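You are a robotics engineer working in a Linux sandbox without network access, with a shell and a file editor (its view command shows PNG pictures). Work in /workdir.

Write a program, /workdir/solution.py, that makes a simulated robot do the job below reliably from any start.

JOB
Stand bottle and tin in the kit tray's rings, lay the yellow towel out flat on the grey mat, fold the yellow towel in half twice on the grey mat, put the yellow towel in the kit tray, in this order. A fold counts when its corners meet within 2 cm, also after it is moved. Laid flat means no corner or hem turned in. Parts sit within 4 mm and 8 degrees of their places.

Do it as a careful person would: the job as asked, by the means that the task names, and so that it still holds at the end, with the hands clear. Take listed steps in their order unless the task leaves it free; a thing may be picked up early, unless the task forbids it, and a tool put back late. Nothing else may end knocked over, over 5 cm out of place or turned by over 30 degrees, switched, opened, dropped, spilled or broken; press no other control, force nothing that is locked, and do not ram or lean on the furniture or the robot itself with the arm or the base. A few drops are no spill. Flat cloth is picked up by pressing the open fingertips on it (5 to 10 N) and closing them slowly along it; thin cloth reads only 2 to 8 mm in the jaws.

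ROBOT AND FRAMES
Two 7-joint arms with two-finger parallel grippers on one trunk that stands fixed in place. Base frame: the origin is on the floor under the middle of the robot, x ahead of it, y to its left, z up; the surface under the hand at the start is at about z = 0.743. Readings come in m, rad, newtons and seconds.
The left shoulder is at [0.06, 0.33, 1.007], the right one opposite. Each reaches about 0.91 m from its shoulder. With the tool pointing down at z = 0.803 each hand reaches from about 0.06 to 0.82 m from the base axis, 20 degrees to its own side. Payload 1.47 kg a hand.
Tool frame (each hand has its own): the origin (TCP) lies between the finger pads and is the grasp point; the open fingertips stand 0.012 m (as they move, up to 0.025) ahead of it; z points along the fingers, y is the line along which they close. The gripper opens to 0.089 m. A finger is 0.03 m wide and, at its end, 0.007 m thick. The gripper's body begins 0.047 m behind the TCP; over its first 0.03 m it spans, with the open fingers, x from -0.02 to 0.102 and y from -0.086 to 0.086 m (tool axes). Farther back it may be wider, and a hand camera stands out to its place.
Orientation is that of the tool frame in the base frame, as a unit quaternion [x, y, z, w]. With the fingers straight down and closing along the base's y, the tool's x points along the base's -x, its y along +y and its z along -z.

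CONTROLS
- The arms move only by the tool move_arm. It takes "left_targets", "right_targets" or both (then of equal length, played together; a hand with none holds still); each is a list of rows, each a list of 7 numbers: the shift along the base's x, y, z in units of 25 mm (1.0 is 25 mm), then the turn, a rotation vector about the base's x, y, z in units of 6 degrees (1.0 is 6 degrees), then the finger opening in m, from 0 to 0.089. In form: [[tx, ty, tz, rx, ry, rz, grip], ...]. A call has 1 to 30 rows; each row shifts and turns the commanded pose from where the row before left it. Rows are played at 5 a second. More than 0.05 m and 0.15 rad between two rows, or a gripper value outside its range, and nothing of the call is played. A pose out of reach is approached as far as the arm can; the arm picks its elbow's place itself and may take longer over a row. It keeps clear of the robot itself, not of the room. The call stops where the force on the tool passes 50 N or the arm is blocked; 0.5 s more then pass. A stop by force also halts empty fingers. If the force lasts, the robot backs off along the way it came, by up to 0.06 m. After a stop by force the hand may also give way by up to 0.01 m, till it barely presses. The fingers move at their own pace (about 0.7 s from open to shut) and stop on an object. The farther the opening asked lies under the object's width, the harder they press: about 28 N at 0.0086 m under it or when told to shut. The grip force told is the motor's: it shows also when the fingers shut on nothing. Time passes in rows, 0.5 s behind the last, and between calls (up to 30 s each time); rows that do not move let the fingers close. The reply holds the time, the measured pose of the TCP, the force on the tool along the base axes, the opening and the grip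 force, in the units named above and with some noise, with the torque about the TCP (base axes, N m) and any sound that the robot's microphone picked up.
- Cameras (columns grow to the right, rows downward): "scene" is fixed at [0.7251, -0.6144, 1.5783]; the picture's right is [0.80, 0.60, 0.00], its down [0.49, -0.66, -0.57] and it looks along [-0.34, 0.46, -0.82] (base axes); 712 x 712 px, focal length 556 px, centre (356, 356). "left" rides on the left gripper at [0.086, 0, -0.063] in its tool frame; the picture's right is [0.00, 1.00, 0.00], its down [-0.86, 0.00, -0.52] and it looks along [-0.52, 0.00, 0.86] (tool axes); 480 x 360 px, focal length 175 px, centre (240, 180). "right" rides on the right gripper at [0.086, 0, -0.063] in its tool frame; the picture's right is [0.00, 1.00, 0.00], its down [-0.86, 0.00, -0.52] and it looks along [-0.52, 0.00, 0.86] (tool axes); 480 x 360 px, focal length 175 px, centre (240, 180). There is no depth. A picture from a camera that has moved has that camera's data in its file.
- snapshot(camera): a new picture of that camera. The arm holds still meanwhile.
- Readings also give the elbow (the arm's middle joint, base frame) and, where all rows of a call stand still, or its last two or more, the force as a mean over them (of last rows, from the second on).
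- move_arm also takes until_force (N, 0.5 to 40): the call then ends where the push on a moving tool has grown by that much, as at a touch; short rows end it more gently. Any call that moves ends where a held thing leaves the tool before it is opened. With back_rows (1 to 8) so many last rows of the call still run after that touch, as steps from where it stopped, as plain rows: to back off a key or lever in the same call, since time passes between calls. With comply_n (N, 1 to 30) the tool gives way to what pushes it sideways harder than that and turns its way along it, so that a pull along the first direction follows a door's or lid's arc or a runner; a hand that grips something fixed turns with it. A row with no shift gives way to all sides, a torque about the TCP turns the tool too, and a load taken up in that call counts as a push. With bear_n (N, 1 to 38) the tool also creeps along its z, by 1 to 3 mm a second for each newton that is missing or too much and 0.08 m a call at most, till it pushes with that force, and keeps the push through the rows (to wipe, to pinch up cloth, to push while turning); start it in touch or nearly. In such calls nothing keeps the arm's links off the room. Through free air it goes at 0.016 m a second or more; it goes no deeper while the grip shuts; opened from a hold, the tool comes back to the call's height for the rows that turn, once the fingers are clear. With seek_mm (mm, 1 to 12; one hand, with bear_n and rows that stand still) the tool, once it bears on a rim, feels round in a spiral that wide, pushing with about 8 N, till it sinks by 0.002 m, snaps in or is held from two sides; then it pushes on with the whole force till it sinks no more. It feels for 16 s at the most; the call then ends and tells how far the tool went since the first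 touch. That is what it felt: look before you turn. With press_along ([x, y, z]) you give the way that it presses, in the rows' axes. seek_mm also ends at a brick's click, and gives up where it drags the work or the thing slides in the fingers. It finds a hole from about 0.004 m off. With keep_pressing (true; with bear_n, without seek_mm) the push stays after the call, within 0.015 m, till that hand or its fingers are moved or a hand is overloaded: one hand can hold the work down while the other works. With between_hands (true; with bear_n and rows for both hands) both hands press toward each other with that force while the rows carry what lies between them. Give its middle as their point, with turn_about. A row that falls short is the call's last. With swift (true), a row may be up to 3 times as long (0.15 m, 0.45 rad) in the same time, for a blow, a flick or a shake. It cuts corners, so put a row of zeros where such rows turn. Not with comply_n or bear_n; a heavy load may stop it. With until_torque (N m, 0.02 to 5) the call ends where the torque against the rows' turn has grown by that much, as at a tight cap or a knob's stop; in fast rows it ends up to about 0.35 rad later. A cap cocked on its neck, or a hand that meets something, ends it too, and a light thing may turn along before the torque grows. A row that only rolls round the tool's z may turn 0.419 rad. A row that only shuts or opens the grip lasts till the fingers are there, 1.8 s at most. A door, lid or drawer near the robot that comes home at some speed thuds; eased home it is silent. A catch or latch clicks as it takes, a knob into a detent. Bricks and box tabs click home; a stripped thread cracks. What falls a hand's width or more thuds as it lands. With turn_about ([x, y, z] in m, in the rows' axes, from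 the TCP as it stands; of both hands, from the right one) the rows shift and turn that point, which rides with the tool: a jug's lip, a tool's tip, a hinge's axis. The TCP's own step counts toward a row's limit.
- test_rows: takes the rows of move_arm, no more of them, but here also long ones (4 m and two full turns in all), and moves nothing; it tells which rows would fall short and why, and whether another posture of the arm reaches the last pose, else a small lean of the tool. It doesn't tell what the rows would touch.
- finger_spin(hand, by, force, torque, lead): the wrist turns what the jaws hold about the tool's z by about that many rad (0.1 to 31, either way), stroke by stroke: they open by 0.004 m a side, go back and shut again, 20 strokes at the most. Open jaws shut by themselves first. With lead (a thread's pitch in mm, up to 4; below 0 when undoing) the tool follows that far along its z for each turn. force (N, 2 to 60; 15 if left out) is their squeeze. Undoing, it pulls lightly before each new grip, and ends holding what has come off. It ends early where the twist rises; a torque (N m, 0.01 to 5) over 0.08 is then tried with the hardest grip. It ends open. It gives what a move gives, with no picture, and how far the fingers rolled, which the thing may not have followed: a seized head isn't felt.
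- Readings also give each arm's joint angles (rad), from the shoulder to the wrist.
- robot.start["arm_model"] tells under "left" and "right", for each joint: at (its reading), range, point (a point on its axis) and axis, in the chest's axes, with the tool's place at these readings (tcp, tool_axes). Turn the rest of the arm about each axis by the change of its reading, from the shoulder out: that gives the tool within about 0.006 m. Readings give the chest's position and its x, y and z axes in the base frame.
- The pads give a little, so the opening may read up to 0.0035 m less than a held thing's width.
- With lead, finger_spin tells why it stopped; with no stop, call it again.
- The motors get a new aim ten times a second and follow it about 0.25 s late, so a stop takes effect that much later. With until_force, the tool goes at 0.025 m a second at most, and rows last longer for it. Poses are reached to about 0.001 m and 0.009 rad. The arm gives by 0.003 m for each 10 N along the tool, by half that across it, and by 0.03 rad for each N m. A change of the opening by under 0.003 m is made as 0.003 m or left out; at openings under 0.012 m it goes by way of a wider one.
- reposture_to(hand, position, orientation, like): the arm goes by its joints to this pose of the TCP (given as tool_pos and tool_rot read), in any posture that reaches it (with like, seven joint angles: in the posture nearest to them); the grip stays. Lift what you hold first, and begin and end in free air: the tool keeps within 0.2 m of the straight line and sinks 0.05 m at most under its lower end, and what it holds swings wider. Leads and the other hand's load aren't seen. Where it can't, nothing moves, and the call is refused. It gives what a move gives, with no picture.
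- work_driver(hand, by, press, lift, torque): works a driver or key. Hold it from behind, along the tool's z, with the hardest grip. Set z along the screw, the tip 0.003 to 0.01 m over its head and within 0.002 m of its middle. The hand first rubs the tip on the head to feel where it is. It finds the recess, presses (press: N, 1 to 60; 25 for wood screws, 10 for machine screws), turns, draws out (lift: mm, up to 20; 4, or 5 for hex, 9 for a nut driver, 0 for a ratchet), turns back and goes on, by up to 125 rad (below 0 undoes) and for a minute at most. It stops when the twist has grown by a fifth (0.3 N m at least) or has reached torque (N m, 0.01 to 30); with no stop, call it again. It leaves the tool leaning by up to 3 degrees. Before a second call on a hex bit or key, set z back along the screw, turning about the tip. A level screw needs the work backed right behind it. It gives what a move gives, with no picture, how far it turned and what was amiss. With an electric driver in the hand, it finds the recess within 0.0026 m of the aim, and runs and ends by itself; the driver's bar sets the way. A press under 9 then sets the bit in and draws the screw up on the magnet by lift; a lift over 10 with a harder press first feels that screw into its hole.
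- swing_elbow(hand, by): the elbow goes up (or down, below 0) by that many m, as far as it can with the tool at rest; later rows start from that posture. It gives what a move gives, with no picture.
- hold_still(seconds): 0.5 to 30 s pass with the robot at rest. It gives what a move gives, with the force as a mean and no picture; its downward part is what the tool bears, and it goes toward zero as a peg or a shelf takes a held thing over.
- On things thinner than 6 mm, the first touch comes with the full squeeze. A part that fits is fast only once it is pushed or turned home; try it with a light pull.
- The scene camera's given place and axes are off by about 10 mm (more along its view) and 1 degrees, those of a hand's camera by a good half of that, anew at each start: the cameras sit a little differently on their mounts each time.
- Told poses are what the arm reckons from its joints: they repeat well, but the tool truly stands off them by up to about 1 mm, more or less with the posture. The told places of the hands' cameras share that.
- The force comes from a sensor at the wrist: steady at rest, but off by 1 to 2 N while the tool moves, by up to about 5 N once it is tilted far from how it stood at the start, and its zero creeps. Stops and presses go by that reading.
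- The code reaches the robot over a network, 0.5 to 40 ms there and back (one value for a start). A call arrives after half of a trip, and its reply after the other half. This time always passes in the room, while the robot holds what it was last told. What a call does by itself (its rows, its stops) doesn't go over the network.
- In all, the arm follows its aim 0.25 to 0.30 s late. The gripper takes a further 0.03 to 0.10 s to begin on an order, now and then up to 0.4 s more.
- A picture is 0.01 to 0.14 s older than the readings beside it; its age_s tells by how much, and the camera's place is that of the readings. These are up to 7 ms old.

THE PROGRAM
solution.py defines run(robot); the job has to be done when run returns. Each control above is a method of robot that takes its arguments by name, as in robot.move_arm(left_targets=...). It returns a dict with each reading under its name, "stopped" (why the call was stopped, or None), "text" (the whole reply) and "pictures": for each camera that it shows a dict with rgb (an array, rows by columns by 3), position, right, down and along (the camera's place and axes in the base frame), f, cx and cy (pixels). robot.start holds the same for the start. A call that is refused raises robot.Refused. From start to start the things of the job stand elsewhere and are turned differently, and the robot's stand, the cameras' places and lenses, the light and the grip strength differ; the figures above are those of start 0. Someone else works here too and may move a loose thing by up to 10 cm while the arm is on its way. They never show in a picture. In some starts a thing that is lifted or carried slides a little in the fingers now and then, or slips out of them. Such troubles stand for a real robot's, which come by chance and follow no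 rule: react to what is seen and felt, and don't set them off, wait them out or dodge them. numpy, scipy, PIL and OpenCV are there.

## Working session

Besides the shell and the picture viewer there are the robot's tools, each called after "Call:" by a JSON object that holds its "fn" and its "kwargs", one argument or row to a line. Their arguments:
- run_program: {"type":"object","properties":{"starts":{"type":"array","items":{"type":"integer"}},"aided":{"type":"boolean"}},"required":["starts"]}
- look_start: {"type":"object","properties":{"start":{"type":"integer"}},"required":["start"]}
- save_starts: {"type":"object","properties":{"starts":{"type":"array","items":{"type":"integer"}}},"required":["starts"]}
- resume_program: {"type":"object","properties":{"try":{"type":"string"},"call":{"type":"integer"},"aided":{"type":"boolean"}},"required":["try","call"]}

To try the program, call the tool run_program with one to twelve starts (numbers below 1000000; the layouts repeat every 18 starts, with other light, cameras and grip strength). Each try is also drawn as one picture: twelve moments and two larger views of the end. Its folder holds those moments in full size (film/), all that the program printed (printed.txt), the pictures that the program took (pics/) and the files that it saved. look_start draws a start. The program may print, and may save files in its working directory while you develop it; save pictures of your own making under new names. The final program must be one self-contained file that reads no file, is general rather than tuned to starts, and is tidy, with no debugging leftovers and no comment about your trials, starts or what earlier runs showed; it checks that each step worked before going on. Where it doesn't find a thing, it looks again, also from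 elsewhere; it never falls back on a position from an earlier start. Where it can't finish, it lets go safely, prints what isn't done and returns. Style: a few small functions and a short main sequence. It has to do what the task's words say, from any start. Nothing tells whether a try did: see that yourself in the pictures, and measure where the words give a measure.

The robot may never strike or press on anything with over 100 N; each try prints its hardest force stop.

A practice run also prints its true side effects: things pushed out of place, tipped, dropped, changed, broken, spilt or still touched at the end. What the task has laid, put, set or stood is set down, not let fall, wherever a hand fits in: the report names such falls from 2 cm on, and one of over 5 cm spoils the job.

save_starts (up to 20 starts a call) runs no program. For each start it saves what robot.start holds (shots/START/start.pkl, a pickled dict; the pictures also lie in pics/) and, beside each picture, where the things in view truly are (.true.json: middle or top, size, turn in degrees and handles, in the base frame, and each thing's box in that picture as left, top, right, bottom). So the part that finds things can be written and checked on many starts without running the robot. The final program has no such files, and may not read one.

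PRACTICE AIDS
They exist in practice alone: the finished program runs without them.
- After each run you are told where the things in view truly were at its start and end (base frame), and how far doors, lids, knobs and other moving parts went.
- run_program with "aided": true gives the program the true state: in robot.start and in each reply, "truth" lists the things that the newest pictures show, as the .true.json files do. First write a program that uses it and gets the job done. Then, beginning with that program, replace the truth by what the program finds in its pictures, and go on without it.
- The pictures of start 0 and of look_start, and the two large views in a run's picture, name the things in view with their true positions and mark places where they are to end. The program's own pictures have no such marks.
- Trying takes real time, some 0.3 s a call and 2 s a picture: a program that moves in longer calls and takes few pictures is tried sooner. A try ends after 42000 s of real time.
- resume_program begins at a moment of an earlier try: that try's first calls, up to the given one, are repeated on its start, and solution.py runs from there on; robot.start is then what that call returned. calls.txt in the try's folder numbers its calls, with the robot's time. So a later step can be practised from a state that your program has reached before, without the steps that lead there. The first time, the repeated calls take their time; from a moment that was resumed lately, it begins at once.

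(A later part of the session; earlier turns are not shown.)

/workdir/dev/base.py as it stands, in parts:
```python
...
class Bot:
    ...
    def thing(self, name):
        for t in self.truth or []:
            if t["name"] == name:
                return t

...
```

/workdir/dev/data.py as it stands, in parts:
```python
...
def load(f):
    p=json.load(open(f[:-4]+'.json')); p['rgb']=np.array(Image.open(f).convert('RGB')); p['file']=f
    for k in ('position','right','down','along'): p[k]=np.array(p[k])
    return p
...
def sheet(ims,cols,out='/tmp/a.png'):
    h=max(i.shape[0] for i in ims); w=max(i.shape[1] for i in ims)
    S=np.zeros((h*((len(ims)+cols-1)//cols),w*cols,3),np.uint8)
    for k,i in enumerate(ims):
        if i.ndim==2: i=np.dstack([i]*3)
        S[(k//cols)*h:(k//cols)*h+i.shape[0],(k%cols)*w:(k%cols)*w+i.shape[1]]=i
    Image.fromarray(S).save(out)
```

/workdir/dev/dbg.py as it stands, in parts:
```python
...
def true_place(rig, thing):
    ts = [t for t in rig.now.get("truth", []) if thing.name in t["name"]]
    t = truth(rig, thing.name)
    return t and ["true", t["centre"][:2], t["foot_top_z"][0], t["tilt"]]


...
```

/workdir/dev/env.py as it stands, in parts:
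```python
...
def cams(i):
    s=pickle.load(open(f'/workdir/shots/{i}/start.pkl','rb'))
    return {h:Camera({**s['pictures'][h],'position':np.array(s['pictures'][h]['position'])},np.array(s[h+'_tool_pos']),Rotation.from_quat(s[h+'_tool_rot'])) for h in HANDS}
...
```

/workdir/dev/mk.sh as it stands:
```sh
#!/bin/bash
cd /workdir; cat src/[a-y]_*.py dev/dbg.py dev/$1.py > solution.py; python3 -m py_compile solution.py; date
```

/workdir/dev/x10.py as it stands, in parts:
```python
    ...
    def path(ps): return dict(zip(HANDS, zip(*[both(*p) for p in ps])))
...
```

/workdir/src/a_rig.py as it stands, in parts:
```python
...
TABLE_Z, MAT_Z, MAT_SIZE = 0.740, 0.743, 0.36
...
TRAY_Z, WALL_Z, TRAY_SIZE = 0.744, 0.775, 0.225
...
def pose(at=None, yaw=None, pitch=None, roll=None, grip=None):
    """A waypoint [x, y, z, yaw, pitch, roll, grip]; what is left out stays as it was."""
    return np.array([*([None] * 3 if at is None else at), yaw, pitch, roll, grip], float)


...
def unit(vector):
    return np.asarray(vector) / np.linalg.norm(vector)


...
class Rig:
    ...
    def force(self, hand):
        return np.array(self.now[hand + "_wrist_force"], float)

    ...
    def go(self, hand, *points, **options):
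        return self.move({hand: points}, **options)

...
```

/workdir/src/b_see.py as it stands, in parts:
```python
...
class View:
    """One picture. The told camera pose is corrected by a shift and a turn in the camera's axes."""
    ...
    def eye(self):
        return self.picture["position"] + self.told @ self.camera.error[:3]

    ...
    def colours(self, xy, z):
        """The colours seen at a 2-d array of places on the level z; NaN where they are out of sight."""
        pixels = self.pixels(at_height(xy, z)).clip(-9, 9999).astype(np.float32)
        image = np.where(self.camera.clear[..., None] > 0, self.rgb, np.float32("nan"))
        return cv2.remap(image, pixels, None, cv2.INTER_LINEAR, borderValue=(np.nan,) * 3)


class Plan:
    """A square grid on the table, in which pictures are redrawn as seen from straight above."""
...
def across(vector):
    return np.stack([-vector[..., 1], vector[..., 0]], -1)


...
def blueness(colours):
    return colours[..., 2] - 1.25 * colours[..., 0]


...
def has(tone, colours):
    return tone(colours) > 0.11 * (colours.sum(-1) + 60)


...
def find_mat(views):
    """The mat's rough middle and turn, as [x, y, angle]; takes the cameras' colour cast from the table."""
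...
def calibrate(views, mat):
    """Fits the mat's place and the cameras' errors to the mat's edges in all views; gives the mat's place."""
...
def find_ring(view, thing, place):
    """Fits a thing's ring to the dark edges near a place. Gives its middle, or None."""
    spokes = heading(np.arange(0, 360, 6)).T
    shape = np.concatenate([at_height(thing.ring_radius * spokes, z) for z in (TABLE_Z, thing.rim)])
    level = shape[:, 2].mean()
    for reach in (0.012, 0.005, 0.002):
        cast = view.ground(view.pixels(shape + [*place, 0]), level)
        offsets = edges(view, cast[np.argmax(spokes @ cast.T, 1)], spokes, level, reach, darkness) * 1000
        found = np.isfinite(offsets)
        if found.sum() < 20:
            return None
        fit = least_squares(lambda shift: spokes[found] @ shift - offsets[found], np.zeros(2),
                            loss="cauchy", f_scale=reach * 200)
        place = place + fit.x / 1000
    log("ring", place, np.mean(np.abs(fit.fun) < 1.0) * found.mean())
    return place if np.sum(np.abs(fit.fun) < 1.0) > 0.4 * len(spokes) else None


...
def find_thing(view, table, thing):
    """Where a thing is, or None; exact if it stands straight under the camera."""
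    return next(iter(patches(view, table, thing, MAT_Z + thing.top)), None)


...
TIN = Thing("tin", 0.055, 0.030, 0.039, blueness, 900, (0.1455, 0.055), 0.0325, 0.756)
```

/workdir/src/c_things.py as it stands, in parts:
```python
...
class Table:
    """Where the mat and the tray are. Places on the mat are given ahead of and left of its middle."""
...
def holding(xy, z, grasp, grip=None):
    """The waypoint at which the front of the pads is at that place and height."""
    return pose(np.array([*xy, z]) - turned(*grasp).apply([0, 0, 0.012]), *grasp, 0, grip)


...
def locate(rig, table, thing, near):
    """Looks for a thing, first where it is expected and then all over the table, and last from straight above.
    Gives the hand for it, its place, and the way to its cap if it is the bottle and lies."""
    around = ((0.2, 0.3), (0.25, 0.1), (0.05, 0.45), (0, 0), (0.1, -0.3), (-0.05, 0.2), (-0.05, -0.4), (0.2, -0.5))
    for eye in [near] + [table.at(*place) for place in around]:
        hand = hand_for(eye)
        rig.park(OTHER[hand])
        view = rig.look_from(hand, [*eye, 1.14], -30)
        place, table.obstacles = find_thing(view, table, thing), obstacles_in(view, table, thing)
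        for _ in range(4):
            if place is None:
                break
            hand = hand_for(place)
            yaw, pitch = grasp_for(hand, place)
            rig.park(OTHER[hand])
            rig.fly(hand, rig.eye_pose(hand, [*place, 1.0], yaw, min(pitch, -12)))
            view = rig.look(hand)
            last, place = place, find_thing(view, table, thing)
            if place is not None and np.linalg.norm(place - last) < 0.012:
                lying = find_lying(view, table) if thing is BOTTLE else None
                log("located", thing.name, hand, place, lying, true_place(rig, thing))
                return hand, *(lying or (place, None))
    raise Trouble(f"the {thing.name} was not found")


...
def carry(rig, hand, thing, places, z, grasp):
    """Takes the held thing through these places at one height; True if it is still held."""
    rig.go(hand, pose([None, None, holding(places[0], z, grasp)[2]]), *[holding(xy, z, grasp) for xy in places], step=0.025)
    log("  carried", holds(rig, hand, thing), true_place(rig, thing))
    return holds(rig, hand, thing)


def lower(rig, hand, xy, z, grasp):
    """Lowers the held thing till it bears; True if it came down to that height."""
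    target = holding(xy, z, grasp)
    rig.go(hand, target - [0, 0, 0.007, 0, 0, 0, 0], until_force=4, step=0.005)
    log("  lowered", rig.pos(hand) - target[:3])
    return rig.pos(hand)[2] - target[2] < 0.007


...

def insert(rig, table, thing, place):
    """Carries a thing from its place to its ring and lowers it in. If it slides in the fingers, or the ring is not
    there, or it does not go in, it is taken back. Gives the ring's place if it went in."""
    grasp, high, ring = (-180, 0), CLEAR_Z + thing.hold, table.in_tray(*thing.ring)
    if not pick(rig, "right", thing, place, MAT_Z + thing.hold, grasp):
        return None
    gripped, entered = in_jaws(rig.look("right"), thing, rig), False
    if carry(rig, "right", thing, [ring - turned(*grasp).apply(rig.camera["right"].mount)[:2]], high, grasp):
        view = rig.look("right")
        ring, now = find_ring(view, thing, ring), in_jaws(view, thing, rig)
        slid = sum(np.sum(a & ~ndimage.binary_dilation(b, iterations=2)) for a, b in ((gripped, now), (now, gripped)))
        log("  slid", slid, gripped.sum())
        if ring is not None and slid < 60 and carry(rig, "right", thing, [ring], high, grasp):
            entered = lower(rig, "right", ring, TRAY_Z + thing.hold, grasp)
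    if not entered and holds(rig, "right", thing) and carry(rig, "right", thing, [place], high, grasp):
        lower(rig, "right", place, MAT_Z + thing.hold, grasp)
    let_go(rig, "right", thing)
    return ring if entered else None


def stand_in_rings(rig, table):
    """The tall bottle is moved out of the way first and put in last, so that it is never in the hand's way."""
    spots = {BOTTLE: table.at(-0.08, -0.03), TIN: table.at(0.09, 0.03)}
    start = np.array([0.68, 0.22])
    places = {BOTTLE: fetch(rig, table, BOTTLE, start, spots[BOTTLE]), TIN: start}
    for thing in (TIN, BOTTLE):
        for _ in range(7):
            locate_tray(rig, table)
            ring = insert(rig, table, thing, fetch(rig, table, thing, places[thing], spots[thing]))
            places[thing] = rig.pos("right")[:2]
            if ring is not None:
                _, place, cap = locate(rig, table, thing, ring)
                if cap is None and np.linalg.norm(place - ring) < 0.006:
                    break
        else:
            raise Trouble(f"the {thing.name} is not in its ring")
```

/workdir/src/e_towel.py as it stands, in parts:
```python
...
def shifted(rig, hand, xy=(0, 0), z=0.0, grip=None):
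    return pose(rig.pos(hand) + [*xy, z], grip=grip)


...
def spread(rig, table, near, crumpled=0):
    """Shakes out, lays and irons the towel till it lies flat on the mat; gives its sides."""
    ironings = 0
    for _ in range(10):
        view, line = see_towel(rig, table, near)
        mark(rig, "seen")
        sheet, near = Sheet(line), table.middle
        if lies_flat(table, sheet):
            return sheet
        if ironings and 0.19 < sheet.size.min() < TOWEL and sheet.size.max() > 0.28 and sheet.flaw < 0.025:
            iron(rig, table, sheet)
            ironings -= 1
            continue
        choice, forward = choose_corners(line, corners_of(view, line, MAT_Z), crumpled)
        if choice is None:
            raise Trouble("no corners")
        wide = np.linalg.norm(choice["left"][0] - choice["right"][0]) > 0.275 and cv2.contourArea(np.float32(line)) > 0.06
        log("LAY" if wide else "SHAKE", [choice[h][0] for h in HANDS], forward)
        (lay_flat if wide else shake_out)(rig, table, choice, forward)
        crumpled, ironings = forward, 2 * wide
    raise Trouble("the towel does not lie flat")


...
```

```bash
cd /workdir && cat dev/dbg.py dev/m3.py dev/m4.py dev/ex.py dev/kn.py dev/lg.sh dev/env.py dev/last.py dev/both.py; ls runs | tail -30; nproc
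```

```text
LOG = open("log.txt", "w")


def fmt(a):
    if isinstance(a, str): return a
    if isinstance(a, (list, tuple)): return "[" + " ".join(fmt(x) for x in a) + "]"
    if isinstance(a, np.ndarray): return fmt(a.tolist())
    if isinstance(a, (float, np.floating)): return f"{a:.4f}".rstrip("0").replace("0.", ".") if abs(a) < 1 else f"{a:.3f}".rstrip("0") if abs(a) < 2 else f"{a:.1f}"
    return str(a)


def log(*a):
    print(*[fmt(x) for x in a], file=LOG, flush=True)


def note(rig):
    s = rig.now
    for l in s["text"].split("\n"):
        if "out of reach" in l: log("   !!", s["time_s"], l[:10], l[l.find(": row"):][:130])
    if s["stopped"] and "as much as was asked" not in s["stopped"]: log("   !! stop", s["time_s"], s["stopped"][:150])


def truth(rig, name):
    if "truth" not in rig.robot.start: return None
    for cam in ("scene", "right", "left"):
        for t in rig.robot.snapshot(camera=cam).get("truth", []):
            if name in t["name"]: return t


def true_place(rig, thing):
    ts = [t for t in rig.now.get("truth", []) if thing.name in t["name"]]
    t = truth(rig, thing.name)
    return t and ["true", t["centre"][:2], t["foot_top_z"][0], t["tilt"]]


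def show(rig, tag="", hands=HANDS):
    s = rig.now
    log(tag, "t", s["time_s"], *[f"| {h[0]} {fmt(s[h+'_tool_pos'])} F{fmt(s[h+'_wrist_force'])} gap {s[h+'_finger_gap']} {s[h+'_finger_force']}" for h in hands])


def mark(rig, tag):
    t = truth(rig, "yellow towel")
    if not t: return log("@", tag, rig.now["time_s"])
    c = np.array(t["own_corners"])
    pairs = " ".join(f"{i}{j}:{int(1000 * np.linalg.norm(c[i] - c[j]))}" for i in range(4) for j in range(i) if np.linalg.norm(c[i] - c[j]) < 0.1)
    log("@", tag, rig.now["time_s"], c, t["lies_open"], t["top_z"], pairs)


def pick_options(robot, **choices):
    rng = np.random.default_rng(int(abs(robot.start["left_tool_pos"][0] * 1e4 + robot.start["right_tool_pos"][1] * 1e7)) + SALT)
    for k, v in choices.items():
        o = v[rng.integers(len(v))]
        OPT.update(o if isinstance(o, dict) else {k: o})
    log("OPT", OPT)


OPT = {}
SALT = 0


def tray_truth(rig):
    t = truth(rig, "kit tray")
    return t and [t.get("top", t.get("centre")), t.get("yaw")]
def run(robot):
    rig = Rig(robot)
    pick_options(robot, t=[dict(mode="pin", bite=0.022, roll=6), dict(mode="walk", bite=0.016, roll=0), dict(mode="nip", bite=0.016, roll=0)],
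                 taut=[0, 1], run1=[0.18], g=[0.034], drag=[0.008])
    try:
        table = survey(rig)
        log("mat", table.middle, table.turn, tray_truth(rig))
        try:
            stand_in_rings(rig, table)
        except Trouble as e:
            log("TROUBLE", e); print("TROUBLE", e)
            rig.park("right")
            if table.tray is None:
                locate_tray(rig, table)
        log("===== spread")
        sheet = spread(rig, table, table.at(-0.05, 0.3))
        for step, near in ((fold_across, (-0.05, 0)), (fold_along, (-0.04, -0.01)), (drag_to_tray, (-0.047, -0.318))):
            log("=====", step.__name__)
            if step is drag_to_tray: locate_tray(rig, table)
            step(rig, table, sheet)
            sheet = Sheet(see_towel(rig, table, table.at(*near), MAT_Z + 0.004, 0.3)[1])
            mark(rig, "RESULT")
            log("sheet", sheet.corners, sheet.size, sheet.flaw)
    except Trouble as e:
        print("TROUBLE", e)
def run(robot):
    rig = Rig(robot)
    try:
        table = survey(rig)
        log("mat", table.middle, table.turn, tray_truth(rig))
        stand_in_rings(rig, table)
        log("DONE", rig.now["time_s"])
    except Trouble as e:
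        log("TROUBLE", e); print("TROUBLE", e)


def resume(robot, yaws=None):
    s = dict(robot.hold_still(seconds=0.5))
    s["pictures"] = {h: robot.snapshot(camera=h)["pictures"][h] for h in HANDS}
    s["truth"] = []
    robot.start = s
    rig = Rig(robot)
    for h in HANDS:
        rig.yaw[h] = np.degrees(s[h + "_joint angles"][6]) * SIDE[h] + 180 * SIDE[h]
        rig.grip[h] = min(OPEN, rig.gap(h)) if rig.gap(h) > 0.012 else 0.0
    return rig


def corners(rig, tag=""):
    t = truth(rig, "yellow towel")
    c = np.array(t["own_corners"])
    pairs = {f"{i}{j}": int(1000 * np.linalg.norm(c[i] - c[j])) for i in range(4) for j in range(i) if np.linalg.norm(c[i] - c[j]) < 0.1}
    print(tag, fmt(c), t["lies_open"], t["top_z"], pairs)
    return c


def say(rig, tag="", hands=HANDS):
    s = rig.now
    print(tag, "t", s["time_s"], *[f"| {h[0]} {fmt(s[h+'_tool_pos'])} F{fmt(s[h+'_wrist_force'])} gap {s[h+'_finger_gap']} {s[h+'_finger_force']}" for h in hands])


def tip_pose(xy, z, yaw, pitch=0.0, grip=None, roll=0.0):
    return pose(np.array([*xy, z]) - turned(yaw, pitch, roll).apply([0, 0, TIP]), yaw, pitch, roll, grip)


def still(rig, grips, **options):
    rig.now = rig.robot.move_arm(**{h + "_targets": [[0] * 6 + [float(g)] for g in gs] for h, gs in grips.items()}, **options)
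    for h, gs in grips.items():
        rig.grip[h] = gs[-1]


def up(dx=0, dy=0, dz=0):
    return np.array([dx, dy, dz, 0, 0, 0, 0.0])


def known0(rig):
    rig.camera["left"].error = np.array([.0019, .0042, .0016, .0007, .0027, .0004])
    rig.camera["right"].error = np.array([.0064, .0008, .0125, .0071, -.0017, .009])


def known(rig, run):
    """calibration and table of an earlier run, redone from its survey pictures"""
    errs, mat, tray = KNOWN[run]
    for h, e in zip(HANDS, errs): rig.camera[h].error = np.array(e)
    table = Table(np.array(mat)); table.tray = np.array(tray)
    return table


def variant(options):
    import os, time
    for k in range(99):
        try:
            os.close(os.open(f"/tmp/variant_{STAMP}_{k}", os.O_CREAT | os.O_EXCL)); break
        except FileExistsError: pass
    OPT.update(options[0]); OPT.update(options[k % len(options)])
    log("OPT", k, options[k % len(options)], time.strftime("%H:%M:%S"))
KNOWN = {'057_start3': ([[0.00388, 0.00347, 0.00041, -0.00899, -0.00295, 2e-05], [-0.00852, -0.00257, 0.00153, 0.00121, -0.00254, -0.00428]], [0.59509, -0.14374, 0.14412], [0.5481, -0.4617, 0.0]), '057_start0': ([[0.00069, 0.0043, 0.002, 0.00079, 0.00484, 0.00099], [0.00622, 0.00082, 0.01262, 0.00667, -0.00205, 0.00811]], [0.39552, -0.09478, 0.11822], [0.3485, -0.4128, 0.0]), '057_start7': ([[0.00741, -0.0018, -0.00345, -0.00837, -0.00856, 0.00603], [0.00035, 0.00171, -0.00047, 0.00194, -0.00421, -0.0011]], [0.49456, 0.00391, 0.07701], [0.4476, -0.3141, 0.0]), '057_start9': ([[-0.00446, 0.00252, -0.00486, 0.00412, -0.00432, -0.00033], [0.00103, -0.00068, -0.0051, 0.0057, -0.00068, 0.01207]], [0.49457, 0.05591, 0.00948], [0.4476, -0.2621, 0.0])}
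#!/bin/bash
# compact log of a run dir (default: last)
d=${1:-$(ls -d /workdir/runs/* | tail -1)}
sed -E 's/^@ ([a-zA-Z]+) ([0-9.]+) \[\[.*\]\]/@\1 \2/' $d/log.txt | tr '\n' '|' | sed 's/|@seen/\n@seen/g; s/|=====/\n=====/g'; echo
import sys,glob,pickle,os; sys.path.insert(0,'/workdir/dev')
from data import *
exec("".join(open(f).read() for f in sorted(glob.glob('/workdir/src/[a-y]_*.py'))))
def cams(i):
    s=pickle.load(open(f'/workdir/shots/{i}/start.pkl','rb'))
    return {h:Camera({**s['pictures'][h],'position':np.array(s['pictures'][h]['position'])},np.array(s[h+'_tool_pos']),Rotation.from_quat(s[h+'_tool_rot'])) for h in HANDS}
def views(i,cal=True):
    C=cams(i); S=survey_pics(i); V={h:[View(p,C[h]) for p in S[h]] for h in HANDS}
    m=find_mat([V[h][1] for h in HANDS])
    if cal: m=calibrate([v for h in HANDS for v in V[h][1:5]],m)
    return V,m
"""last.py runs hand n cols width [x0 y0 x1 y1]"""
import sys,glob,os
from PIL import Image, ImageDraw
runs=sys.argv[1].split(','); hand=sys.argv[2]; n,cols,w=map(int,sys.argv[3:6]); box=tuple(map(int,sys.argv[6:10])) or (0,0,480,360)
fs=[]
for r in runs:
    for d in sorted(glob.glob(f'/workdir/runs/{r}*')):
        fs+=sorted([f for f in glob.glob(d+f'/pics/*_{hand}.png') if 'scene' not in f],key=lambda f:int(os.path.basename(f).split('_')[0]))[-n:]
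h=w*(box[3]-box[1])//(box[2]-box[0])
S=Image.new("RGB",(cols*w,h*((len(fs)+cols-1)//cols)))
for i,f in enumerate(fs):
    S.paste(Image.open(f).crop(box).resize((w,h),Image.BICUBIC),((i%cols)*w,(i//cols)*h))
    ImageDraw.Draw(S).text(((i%cols)*w+3,(i//cols)*h+3),f.split('/')[-3]+' '+os.path.basename(f),fill=(255,0,255))
if os.path.exists('/tmp/a.png'): os.remove('/tmp/a.png')
S.save('/tmp/a.png')
"""both.py run first cols width [box]: the hand pictures of a run after the resume point, in order"""
import sys,glob,os
from PIL import Image, ImageDraw
runs=sys.argv[1].split(','); sel=sys.argv[2]; cols,w=map(int,sys.argv[3:5]); box=tuple(map(int,sys.argv[5:9])) or (0,0,480,360)
fs=[]
for r in runs:
    for d in sorted(glob.glob(f'/workdir/runs/{r}*')):
        a=sorted([f for f in glob.glob(d+'/pics/*.png') if 'scene' not in f],key=lambda f:int(os.path.basename(f).split('_')[0]))
        fs+= a[-int(sel):] if ',' not in sel else [a[int(i)] for i in sel.split(',') if i]
h=w*(box[3]-box[1])//(box[2]-box[0])
S=Image.new("RGB",(cols*w,h*((len(fs)+cols-1)//cols)))
for i,f in enumerate(fs):
    S.paste(Image.open(f).crop(box if not (i==len(fs)-1 and len(runs)==1 and 0) else (0,0,480,360)).resize((w,h),Image.BICUBIC),((i%cols)*w,(i//cols)*h))
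    ImageDraw.Draw(S).text(((i%cols)*w+3,(i//cols)*h+3),f.split('/')[-3][:3]+' '+os.path.basename(f)[:-4],fill=(255,0,255))
if os.path.exists('/tmp/a.png'): os.remove('/tmp/a.png')
S.save('/tmp/a.png')
056_start2
056_start3
056_start4
056_start6
056_start7
056_start9
057_start0
057_start1
057_start2
057_start3
057_start4
057_start6
057_start7
057_start9
058_start3
059_start3
060_start3
061_start3
062_start3
063_start3
064_start3
065_start3
066_start3
067_start3
068_start1
068_start13
068_start2
068_start4
068_start6
068_start9
2
```

```bash
cd /workdir && for s in 2 4; do echo == $s; cat runs/068_start$s/log.txt | cut -c1-170; ls runs/068_start$s/pics | grep -v json | grep -v scene | tr '\n' ' '; echo; done; cat dev/data.py
```

```text
== 2
mat [.5445 .0049] -.1086 [[.498 -.313 .744] -90.0]
located bottle left [.6903 .2357] None [true [.691 .237] .74 0]
  gripped .0424 [true [.691 .236] .74 0]
  carried True [true [.464 -.025] .765 1]
  lowered [.0003 . .0032]
located bottle right [.4643 -.0225] None [true [.465 -.024] .743 0]
tray [.4973 -.3132 .] [[.498 -.313 .744] -90.0]
located tin left [.8139 .2855] None [true [.814 .286] .74 0]
  gripped .0548 [true [.814 .286] .74 0]
  carried True [true [.635 .035] .765 0]
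  lowered [.0001 -.0006 .0029]
located tin right [.6362 .0372] None [true [.635 .035] .743 0]
  gripped .0548 [true [.635 .037] .743 0]
  carried True [true [.556 -.258] .775 6]
ring [.6436 -.2562] .55
  slid 2131 5629
  carried True [true [.636 .035] .777 6]
  lowered [-.0004 -.0001 .0128]
tray [.498 -.3133 .] [[.498 -.313 .744] -90.0]
located tin right [.6351 .0351] None [true [.635 .033] .743 0]
  gripped .0536 [true [.635 .035] .743 0]
   !! stop 166.4 stopped in row 11 (right hand): the held thing left the tool; the commanded pose is now the measured one
  carried False [true [.596 -.116] .743 0]
tray [.4978 -.3125 .] [[.498 -.313 .744] -90.0]
TROUBLE the tin was not found
000_left.png 000_right.png 003_left.png 007_right.png 013_left.png 015_left.png 018_left.png 020_left.png 028_right.png 030_right.png 033_right.png 035_right.png 043_left.png 046_left.png 064_right.png 068_right.png 072_right.png 079_left.png 082_left.png 100_right.png 104_right.png 112_right.png 115_right.png 124_right.png 128_right.png 131_right.png 138_right.png 145_right.png 149_right.png 152_right.png 159_left.png 165_right.png 171_left.png 175_left.png 180_right.png 183_right.png 186_right.png 190_right.png 193_right.png 196_right.png 199_right.png 203_right.png 206_right.png 209_right.png 212_right.png 216_right.png 219_right.png 
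== 4
mat [.5445 -.0443] -.0105 [[.498 -.363 .744] -90.0]
located bottle left [.7449 .206] None [true [.745 .206] .74 0]
  gripped .042 [true [.745 .207] .74 0]
  carried True [true [.468 -.073] .743 5]
  lowered [.0003 -.0005 .0248]
located bottle right [.4711 -.0691] None [true [.472 -.07] .743 0]
tray [.4984 -.3623 .] [[.498 -.363 .744] -90.0]
located tin left [.6525 .2747] None [true [.652 .274] .74 0]
  gripped .0549 [true [.652 .275] .74 0]
  carried True [true [.633 -.014] .764 0]
  lowered [.0002 -.0001 .0033]
located tin right [.6344 -.0115] None [true [.634 -.014] .743 0]
  gripped .042 [true [.552 -.039] .743 0]
tray [.4987 -.3624 .] [[.498 -.363 .744] -90.0]
located tin right [.5616 -.0331] None [true [.552 -.039] .743 0]
  gripped .054 [true [.552 -.033] .743 0]
   !! stop 153.7 stopped in row 6 (right hand): the held thing left the tool; the commanded pose is now the measured one
  carried False [true [.617 -.025] .743 0]
located tin right [.6177 -.0224] None [true [.617 -.025] .743 0]
  gripped .0536 [true [.617 -.023] .743 0]
   !! stop 172.9 stopped in row 8 (right hand): the held thing left the tool; the commanded pose is now the measured one
  carried False [true [.602 -.089] .743 0]
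tray [.4979 -.3625 .] [[.498 -.363 .744] -90.0]
located tin right [.6029 -.0864] None [true [.602 -.089] .743 0]
  gripped .0536 [true [.602 -.087] .743 0]
  carried True [true [.634 -.015] .79 0]
  lowered [-.0006 -.0002 .]
located tin right [.6332 -.0134] None [true [.633 -.015] .743 0]
  gripped .0536 [true [.633 -.014] .743 0]
  carried True [true [.556 -.308] .79 0]
ring [.6445 -.3062] .4167
  slid 69 7204
  carried True [true [.634 -.014] .789 0]
   !! stop 222.5 stopped in row 7 (right hand): the held thing left the tool; the commanded pose is now the measured one
  lowered [.0007 .0011 .0223]
tray [.4988 -.3619 .] [[.498 -.363 .744] -90.0]
located tin right [.635 -.0106] None [true [.635 -.013] .743 0]
  gripped .0536 [true [.636 -.012] .743 0]
   !! stop 246.4 stopped in row 5 (right hand): the held thing left the tool; the commanded pose is now the measured one
  carried False [true [.632 -.025] .743 0]
tray [.4993 -.3625 .] [[.498 -.363 .744] -90.0]
located tin right [.6321 -.0233] None [true [.632 -.025] .743 0]
  gripped .0536 [true [.632 -.024] .743 0]
  carried True [true [.559 -.307] .79 0]
ring [.6446 -.306] .3833
  slid 52 7252
  carried True [true [.633 -.025] .789 0]
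  lowered [-.0002 .0005 .0006]
tray [.4981 -.3619 .] [[.498 -.363 .744] -90.0]
located tin right [.6321 -.0215] None [true [.633 -.024] .743 0]
  gripped .0536 [true [.632 -.022] .743 0]
  carried True [true [.558 -.306] .79 0]
ring [.6446 -.3057] .3833
  slid 35 7378
  carried True [true [.633 -.022] .791 0]
  lowered [.0003 -. -.0004]
tray [.4987 -.3621 .] [[.498 -.363 .744] -90.0]
located tin right [.6324 -.0202] None [true [.633 -.022] .743 0]
  gripped .0536 [true [.633 -.021] .743 0]
  carried True [true [.558 -.308] .783 0]
ring [.6446 -.3059] .4
  slid 1434 7336
  carried True [true [.633 -.021] .783 0]
  lowered [.0012 .0003 .0068]
TROUBLE the tin is not in its ring
000_left.png 000_right.png 003_left.png 007_right.png 013_left.png 015_left.png 018_left.png 020_left.png 028_right.png 030_right.png 033_right.png 035_right.png 043_left.png 046_left.png 064_right.png 068_right.png 072_right.png 079_left.png 082_left.png 101_right.png 104_right.png 116_right.png 120_right.png 123_right.png 137_right.png 140_right.png 148_right.png 155_right.png 159_right.png 162_right.png 176_right.png 180_right.png 187_right.png 190_right.png 198_right.png 202_right.png 205_right.png 212_right.png 219_right.png 223_right.png 226_right.png 233_right.png 236_right.png 244_right.png 248_right.png 251_right.png 258_right.png 261_right.png 269_right.png 273_right.png 276_right.png 283_right.png 286_right.png 
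import json,glob,os,numpy as np
from PIL import Image
def load(f):
    p=json.load(open(f[:-4]+'.json')); p['rgb']=np.array(Image.open(f).convert('RGB')); p['file']=f
    for k in ('position','right','down','along'): p[k]=np.array(p[k])
    return p
def pics(d,hand): return [load(f) for f in sorted(glob.glob(f'{d}/pics/*_{hand}.png'))]
def survey_pics(i):
    d=f'/workdir/runs/025_start{i}' if os.path.exists(f'/workdir/runs/025_start{i}') else f'/workdir/runs/024_start{i}'
    return {h:pics(d,h) for h in ('left','right')}
def true(i):
    T={}
    for f in glob.glob(f'/workdir/shots/{i}/pics/*.true.json'):
        for t in json.load(open(f))['things']: T[t['name']+('T' if 'top' in t else '')]=t
    return T
def sheet(ims,cols,out='/tmp/a.png'):
    h=max(i.shape[0] for i in ims); w=max(i.shape[1] for i in ims)
    S=np.zeros((h*((len(ims)+cols-1)//cols),w*cols,3),np.uint8)
    for k,i in enumerate(ims):
        if i.ndim==2: i=np.dstack([i]*3)
        S[(k//cols)*h:(k//cols)*h+i.shape[0],(k%cols)*w:(k%cols)*w+i.shape[1]]=i
    Image.fromarray(S).save(out)
```

```bash
cd /workdir && cat > /tmp/t.py <<'E'
exec(open('dev/env.py').read())
ims=[]
for f in ['068_start2/pics/104_right','068_start2/pics/149_right','068_start2/pics/152_right','068_start4/pics/123_right','068_start4/pics/140_right','068_start4/pics/233_right']:
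    p=load('runs/'+f+'.png'); im=p['rgb'].copy()
    m=has(blueness,im.astype(np.float32))
    o=im.copy(); o[m]=(255,0,255)
    ims+= [im,o]
sheet(ims,4)
E
python3 /tmp/t.py
```

```text
(no output)
```

View /tmp/a.png

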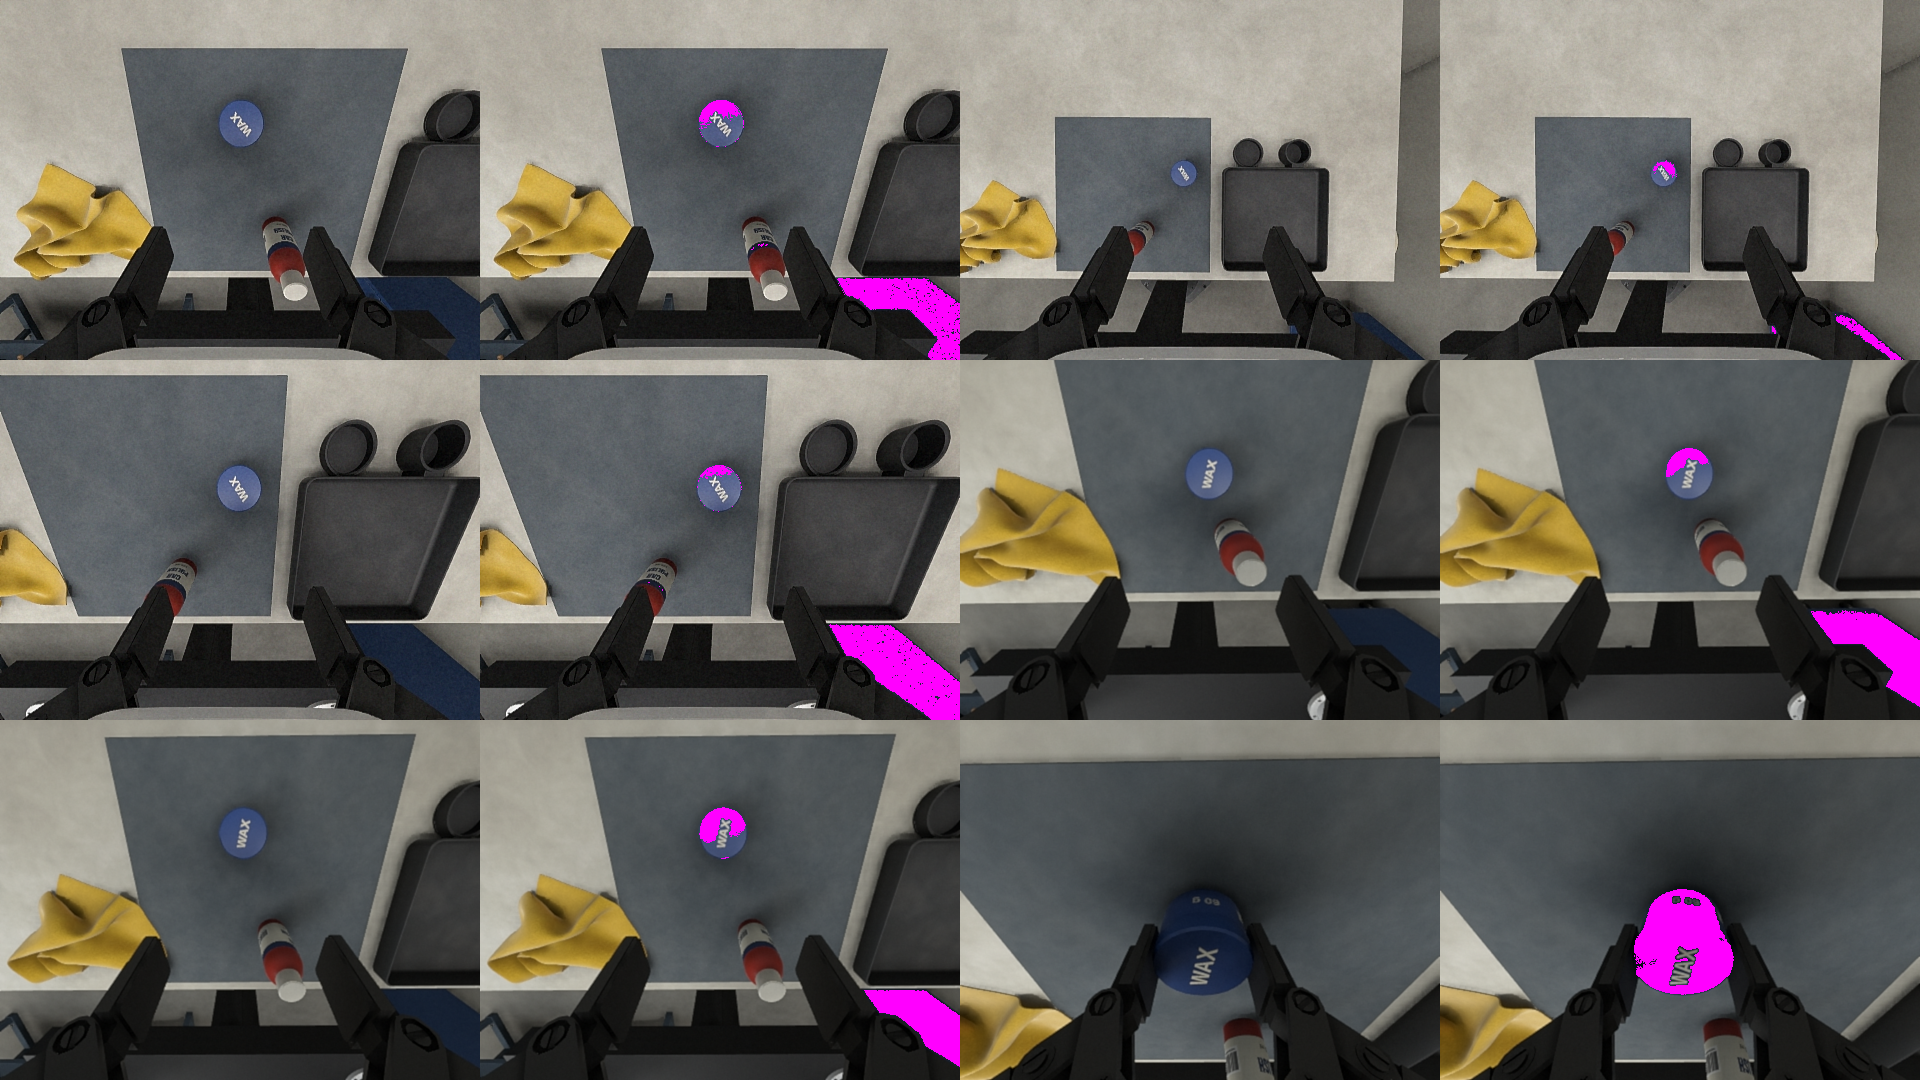

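```bash
cd /workdir && cat > /tmp/t.py <<'E'
exec(open('dev/env.py').read())
import re
def setup(d):
    """views of a run with tint and calibration"""
    i=int(d.split('start')[-1]); C=cams(i%18)
    fs=sorted([f for f in glob.glob(d+'/pics/*.png') if 'scene' not in f],key=lambda f:int(os.path.basename(f).split('_')[0]))
    V=[View(load(f),C['left' if 'left' in f else 'right']) for f in fs]
    m=find_mat(V[2:4]); m=calibrate(V[2:12],m)
    return V,Table(m)
for s in (1,2,4,6,9,13):
    V,T=setup(f'runs/068_start{s}')
    out=[]
    for v in V[12:]:
        if abs(v.eye[2]-1.0)<0.02:
            pl=Plan(v.eye[:2],0.16,0.001); c=v.colours(pl.xy,MAT_Z+.039); r=np.linalg.norm(pl.xy-v.eye[:2],axis=-1)
            ins=c[(r<0.02)]; 
            if np.nanmedian(ins[:,2]-ins[:,0])<25: continue
            f=lambda c:(c[...,2]-c[...,1])/(c.sum(-1)+60)
            g=lambda c:blueness(c)/(c.sum(-1)+60)
            ins=ins[ins[:,0]<np.median(ins[:,0])*1.25]; o=c[(r>0.04)&(r<0.07)]
            out.append([np.percentile(f(ins),10),np.nanpercentile(f(o),98),np.percentile(g(ins),10),np.nanpercentile(g(o),98),*np.median(ins,0),*np.nanmedian(o,0)])
    print(s,V[2].camera.tint.round(2),V[3].camera.tint.round(2)); np.set_printoptions(suppress=True,precision=3,linewidth=150); print(np.array(out)[:6])
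E
python3 /tmp/t.py
```

```text
1 [1.04 1.01 0.95] [1.03 1.02 0.95]
[[  0.165   0.006   0.18   -0.066  46.108  66.152 120.244 157.372 157.597 157.964]
 [  0.127   0.035   0.113  -0.001  70.672  88.798 144.916  80.826  88.012  97.706]
 [  0.12    0.019   0.1    -0.035  83.68  101.883 161.679 161.643 161.917 162.262]]
2 [1.06 1.   0.94] [1.04 1.01 0.95]
[[  0.161   0.006   0.168  -0.066  55.75   76.356 135.735 169.739 169.687 169.955]
 [  0.123   0.039   0.103   0.003  71.502  87.375 139.617  74.139  80.802  89.84 ]
 [  0.124   0.039   0.107   0.003  72.062  88.247 141.81   75.122  81.807  91.103]
 [  0.084   0.041   0.056   0.007  80.754  96.874 150.501  80.017  87.417  97.547]
 [  0.111   0.04    0.086   0.004  85.619 102.164 157.049  80.22   87.564  97.83 ]
 [  0.03    0.131  -0.01    0.125  85.482 101.284 149.492  85.113  92.634 105.297]]
4 [1.03 1.03 0.94] [1.03 1.02 0.95]
[[  0.136   0.009   0.129  -0.058  75.63   95.772 161.916 194.099 195.364 196.941]
 [  0.131   0.035   0.123   0.001  60.872  75.007 121.665  67.344  73.846  82.406]
 [  0.083   0.037   0.054   0.007  74.354  89.165 136.573  68.365  74.6    83.289]
 [  0.126   0.035   0.115   0.003  63.895  77.498 123.725  66.736  73.175  81.846]
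 [  0.121   0.036   0.103   0.004  76.552  91.231 141.866  76.087  83.138  92.728]
 [  0.127   0.035   0.116   0.001  64.318  79.022 127.866  70.127  76.762  85.808]]
6 [1.03 1.01 0.96] [1.06 1.01 0.94]
[[  0.128   0.005   0.116  -0.069  77.822  99.501 163.469 187.151 187.054 187.454]
 [  0.13    0.005   0.119  -0.068  75.47   95.618 156.467 180.275 180.056 180.26 ]
 [  0.114   0.034   0.091  -0.004  77.331  93.843 147.143  77.868  84.759  94.515]
 [  0.104   0.017   0.079  -0.035  76.73   90.443 137.049 133.386 133.839 133.839]
 [  0.048   0.096   0.013   0.09   73.667  87.865 132.141 141.084 141.65  141.332]
 [  0.103   0.017   0.078  -0.033  73.014  84.522 129.279 122.431 122.851 122.454]]
9 [0.98 1.03 1.  ] [1.05 1.   0.94]
[[  0.157   0.029   0.162  -0.01   55.85   76.94  133.666 163.137 163.597 164.252]
 [  0.117   0.034   0.092  -0.003  79.655  94.686 149.244  82.561  89.18   99.082]
 [  0.1     0.034   0.066  -0.004  88.871 104.337 159.442  82.904  89.537  99.492]
 [  0.104   0.034   0.069  -0.006 105.868 120.163 176.07   89.493  96.594 107.23 ]
 [  0.117   0.035   0.091  -0.004  89.677 105.921 163.68   90.908  98.234 108.93 ]
 [  0.116   0.034   0.09   -0.003  83.418  98.405 153.279  84.693  91.506 101.493]]
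13 [1.01 1.02 0.97] [1.   1.02 0.99]
[[  0.154   0.003   0.157  -0.071  71.998  97.607 169.538 201.597 201.233 201.329]
 [  0.141   0.038   0.136   0.003  74.35   95.194 158.67   88.813  97.519 109.006]
 [  0.14    0.038   0.134   0.005  63.115  81.262 135.856  75.182  82.612  92.406]
 [  0.14    0.038   0.136   0.004  66.389  85.652 143.551  79.939  87.657  98.124]
 [  0.139   0.038   0.134   0.003  67.317  87.204 145.373  81.006  88.856  99.313]
 [  0.141   0.038   0.137   0.003  67.945  87.695 146.67   81.948  89.937 100.558]]
```

```bash
cd /workdir && python3 - <<'E'
import re
p='src/b_see.py'; s=open(p).read()
s=s.replace("return colours[..., 2] - 1.25 * colours[..., 0]","return 1.6 * (colours[..., 2] - colours[..., 1])")
s=s.replace("> 0.4 * len(spokes) else None","> 0.3 * len(spokes) else None")
open(p,'w').write(s)
E
cat > dev/setup.py <<'E'
exec(open('/workdir/dev/env.py').read())
def log(*a): pass
def setup(d):
    """views of a run with tint and calibration"""
    i=int(d.split('start')[-1]); C=cams(i%18)
    fs=sorted([f for f in glob.glob(d+'/pics/*.png') if 'scene' not in f],key=lambda f:int(os.path.basename(f).split('_')[0]))
    V=[View(load(f),C['left' if 'left' in os.path.basename(f) else 'right']) for f in fs]
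    m=find_mat(V[2:4]); m=calibrate(V[2:12],m)
    return V,Table(m)
np.set_printoptions(suppress=True,precision=4,linewidth=170)
E
cat > /tmp/t.py <<'E'
exec(open('dev/setup.py').read())
import re
for s in (1,2,4,6,9,13):
    V,T=setup(f'runs/068_start{s}')
    L=open(f'runs/068_start{s}/log.txt').read()
    tr=np.array([[float(a),float(b)] for a,b in re.findall(r'located tin.*true \[(\S+) (\S+)\]',L)])
    out=[]
    for v in V[12:]:
        if abs(v.eye[2]-1.0)<0.02:
            p=find_thing(v,T,TIN)
            if p is None or np.linalg.norm(p-v.eye[:2])>0.03: continue
            d=p-tr; out.append((os.path.basename(v.picture['file'])[:5], (d[np.argmin(np.linalg.norm(d,axis=1))]*1000).round(1).tolist()))
    print(s,out)
    print('  ',re.findall(r'^ring \[.*?\]',L,re.M)[:3], re.findall(r'^mat.*',L)[0], [l for l in L.split('\n') if 'lowered' in l][2:])
E
python3 /tmp/t.py
```

```text
1 [('087_l', [-0.6, -0.2]), ('109_r', [-0.7, -0.2]), ('132_r', [-1.3, -0.3])]
   ['ring [.543 -.3087]', 'ring [.5433 -.4083]'] mat [.4449 -.0448] .032 [[.398 -.363 .744] -90.0] ['  lowered [.0004 -.0005 .0006]', '  lowered [-.0005 -. .0011]']
2 [('082_l', [-0.3, -0.7]), ('104_r', [-0.4, 0.0]), ('131_r', [-0.5, -0.5]), ('152_r', [-39.5, -148.5]), ('183_r', [-39.6, -148.3]), ('186_r', [-39.8, -148.2]), ('193_r', [-39.2, -148.0]), ('199_r', [-39.5, -148.4]), ('203_r', [-39.6, -148.8]), ('209_r', [-39.5, -148.4]), ('212_r', [-39.6, -148.5]), ('219_r', [-39.2, -148.4])]
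   ['ring [.6436 -.2562]'] mat [.5445 .0049] -.1086 [[.498 -.313 .744] -90.0] ['  lowered [-.0004 -.0001 .0128]']
4 [('082_l', [-0.0, 0.0]), ('104_r', [-0.6, 1.0]), ('123_r', [-0.1, 2.1]), ('140_r', [0.1, 1.9]), ('162_r', [-0.2, 1.7]), ('180_r', [-1.3, 0.6]), ('205_r', [0.0, 2.4]), ('226_r', [-1.1, 0.7]), ('251_r', [-1.1, -0.2]), ('276_r', [-0.9, 1.6])]
   ['ring [.6445 -.3062]', 'ring [.6446 -.306]', 'ring [.6446 -.3057]'] mat [.5445 -.0443] -.0105 [[.498 -.363 .744] -90.0] ['  lowered [-.0006 -.0002 .]', '  lowered [.0007 .0011 .0223]', '  lowered [-.0002 .0005 .0006]', '  lowered [.0003 -. -.0004]', '  lowered [.0012 .0003 .0068]']
6 [('082_l', [-2.4, 2.2]), ('100_l', [-1.7, 1.3]), ('122_r', [-0.7, 2.2]), ('145_r', [5.5, -292.1]), ('164_r', [6.1, -292.2]), ('179_r', [6.8, -290.9]), ('182_r', [6.0, -291.6]), ('196_r', [6.3, -291.2]), ('199_r', [5.9, -292.1])]
   ['ring [.6928 -.4063]'] mat [.5942 -.1425] .3848 [[.548 -.463 .744] -90.0] ['  lowered [.0004 -.0005 .0009]']
9 [('086_l', [0.2, 0.0]), ('108_r', [-1.6, 2.3]), ('130_r', [-1.2, 1.5]), ('162_r', [-1.2, 1.9]), ('178_r', [-0.7, -1.0]), ('206_r', [-1.6, 2.3]), ('234_r', [-1.8, 1.3]), ('262_r', [-1.0, 1.7]), ('287_r', [-1.8, 1.9]), ('312_r', [-1.4, 1.6])]
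   ['ring [.5923 -.2055]', 'ring [.5912 -.2052]', 'ring [.5896 -.2045]'] mat [.4944 .0563] .0117 [[.448 -.263 .744] -90.0] ['  lowered [.001 . .0148]', '  lowered [.0001 -.0006 .0008]', '  lowered [.0009 -.0001 .0148]', '  lowered [.0003 -.0001 .0009]', '  lowered [.0014 . .0144]', '  lowered [-.0006 .0011 .0007]', '  lowered [-.0001 .0003 .0012]', '  lowered [.0003 -.0004 .0062]', '  lowered [.0001 .0006 .0101]']
13 [('082_l', [-1.8, -0.0]), ('104_r', [-1.3, 1.5]), ('131_r', [-0.1, 0.7]), ('157_r', [-0.3, 0.3]), ('183_r', [-1.4, -0.9]), ('208_r', [-0.7, 0.1]), ('233_r', [-1.6, 0.1]), ('258_r', [-1.7, 0.0])]
   ['ring [.6929 -.3565]', 'ring [.6931 -.3565]', 'ring [.6931 -.3567]'] mat [.5943 -.0946] .0988 [[.548 -.413 .744] -90.0] ['  lowered [.001 -.0003 .0006]', '  lowered [.0007 -.0001 -.0002]', '  lowered [-. .0011 .0003]', '  lowered [.0009 .0013 .0003]', '  lowered [.0001 .0014 .0004]', '  lowered [.0005 . .0002]', '  lowered [.0004 -.0002 .]']
```

```bash
cd /workdir && ls runs/057_start0 runs/068_start4; cat runs/068_start4/printed.txt | head; grep -h "carried" runs/068_*/log.txt | awk '{print $2,$6,$7}' | sort | uniq -c | sort -k3; cat runs/068_start9/log.txt | cut -c1-140 | sed -n 8,200p | tr '\n' '|'
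```

```text
runs/057_start0:
calls.txt
film
film.png
log.txt
pics
printed.txt
solution.py

runs/068_start4:
calls.txt
film
film.png
log.txt
pics
printed.txt
solution.py
TROUBLE the tin is not in its ring
      1 False .74 0]
      1 True .741 15]
      6 False .743 0]
      1 True .743 5]
      1 True .763 0]
      3 True .764 0]
      4 True .765 0]
      1 True .765 1]
      1 True .766 0]
      1 True .775 6]
      1 True .777 6]
      1 True .779 3]
      1 True .779 4]
      3 True .783 0]
      1 True .784 0]
      5 True .788 0]
      1 True .788 1]
     18 True .789 0]
      4 True .789 1]
      8 True .79 0]
      2 True .791 0]
located tin left [.6556 .3022] None [true [.655 .302] .74 0]|  gripped .0549 [true [.655 .302] .74 0]|  carried True [true [.583 .086] .764 0]|  lowered [-.0003 -.0004 .0034]|located tin right [.5872 .0907] None [true [.583 .086] .743 0]|  gripped .0549 [true [.583 .09] .743 0]|   !! stop 127.6 stopped in row 10 (right hand): the held thing left the tool; the commanded pose is now the measured one|  carried False [true [.538 -.052] .743 0]|tray [.4479 -.2618 .] [[.448 -.263 .744] -90.0]|located tin right [.5463 -.0488] None [true [.538 -.052] .743 0]|  gripped .054 [true [.538 -.049] .743 0]|   !! stop 181.6 stopped in row 8 (right hand): the held thing left the tool; the commanded pose is now the measured one|  carried False [true [.577 .075] .743 0]|located tin right [.5827 .0794] None [true [.577 .075] .743 0]|  gripped .0535 [true [.577 .079] .743 0]|  carried True [true [.499 -.206] .789 0]|ring [.5923 -.2055] .55|  slid 4 5834|  carried True [true [.586 -.206] .789 0]|  lowered [.001 . .0148]|  carried True [true [.575 .078] .789 0]|  lowered [.0001 -.0006 .0008]|tray [.4473 -.2618 .] [[.447 -.263 .744] -90.0]|located tin right [.5818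 .0834] None [true [.576 .078] .743 0]|  gripped .0535 [true [.576 .082] .743 0]|  carried True [true [.498 -.207] .788 0]|ring [.5912 -.2052] .5833|  slid 13 5865|  carried True [true [.585 -.206] .788 0]|  lowered [.0009 -.0001 .0148]|  carried True [true [.574 .084] .789 1]|  lowered [.0003 -.0001 .0009]|tray [.446 -.2613 .] [[.446 -.263 .744] -89.0]|located tin right [.5822 .0872] None [true [.576 .083] .743 0]|  gripped .0535 [true [.576 .086] .743 0]|  carried True [true [.498 -.206] .79 0]|ring [.5896 -.2045] .5333|  slid 3 5902|  carried True [true [.584 -.205] .789 1]|  lowered [.0014 . .0144]|  carried True [true [.576 .086] .789 1]|  lowered [-.0006 .0011 .0007]|tray [.4457 -.2619 .] [[.445 -.263 .744] -89.0]|located tin right [.5809 .0907] None [true [.575 .088] .743 0]|  gripped .0535 [true [.575 .09] .743 0]|  carried True [true [.498 -.206] .789 0]|ring [.5892 -.2044] .55|  slid 133 6063|  carried True [true [.576 .09] .788 0]|  lowered [-.0001 .0003 .0012]|tray [.4447 -.2619 .] [[.445 -.263 .744] -89.0]|located tin right [.5818 .0928] None [true [.576 .09] .743 0]|  gripped .0535 [true [.576 .093] .743 0]|  carried True [true [.498 -.206] .784 0]|ring [.5893 -.2045] .5167|  slid 1022 5956|  carried True [true [.578 .093] .783 0]|  lowered [.0003 -.0004 .0062]|tray [.4456 -.2621 .] [[.445 -.263 .744] -89.0]|located tin right [.5837 .0952] None [true [.577 .092] .743 0]|  gripped .0535 [true [.577 .095] .743 0]|  carried True [true [.496 -.207] .779 4]|ring [.5893 -.2047] .5667|  slid 1217 5825|  carried True [true [.577 .096] .779 3]|  lowered [.0001 .0006 .0101]|TROUBLE the tin is not in its ring|
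```

```bash
cd /workdir && grep -h slid runs/068_start1/log.txt; python3 - <<'E'
p='src/c_things.py'; s=open(p).read()
s=s.replace("((0.2, 0.3), (0.25, 0.1), (0.05, 0.45)","((0.15, 0.3), (0.15, 0.1), (0.05, 0.45)")
s=s.replace('''def insert(rig, table, thing, place):''','''def seat(rig, thing, ring, grasp):
    """Lowers the held thing into its ring; True if it went in. If it bears on the rim, the torque tells on which side."""
    for _ in range(3):
        free = np.array(rig.now["right_ft_torque"])
        if lower(rig, "right", ring, TRAY_Z + thing.hold, grasp):
            return True
        torque = rig.now["right_ft_torque"] - free
        log("  rim", torque, rig.force("right"), true_place(rig, thing))
        ring = ring - 0.002 * across(unit(torque[:2]))
        rig.go("right", shifted(rig, "right", z=0.006), pose([*holding(ring, 0, grasp)[:2], None]))
    return False


def insert(rig, table, thing, place):''')
s=s.replace('''        if ring is not None and slid < 60 and carry(rig, "right", thing, [ring], high, grasp):
            entered = lower(rig, "right", ring, TRAY_Z + thing.hold, grasp)
''','''        if ring is not None and slid < 40 + 0.06 * gripped.sum() and carry(rig, "right", thing, [ring], high, grasp):
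            entered = seat(rig, thing, ring, grasp)
''')
s=s.replace("for _ in range(7):\n            locate_tray","for _ in range(10):\n            locate_tray")
open(p,'w').write(s)
E
dev/mk.sh m3
```

```text
  slid 6 6219
  slid 29 3894
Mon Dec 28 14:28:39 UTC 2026
```

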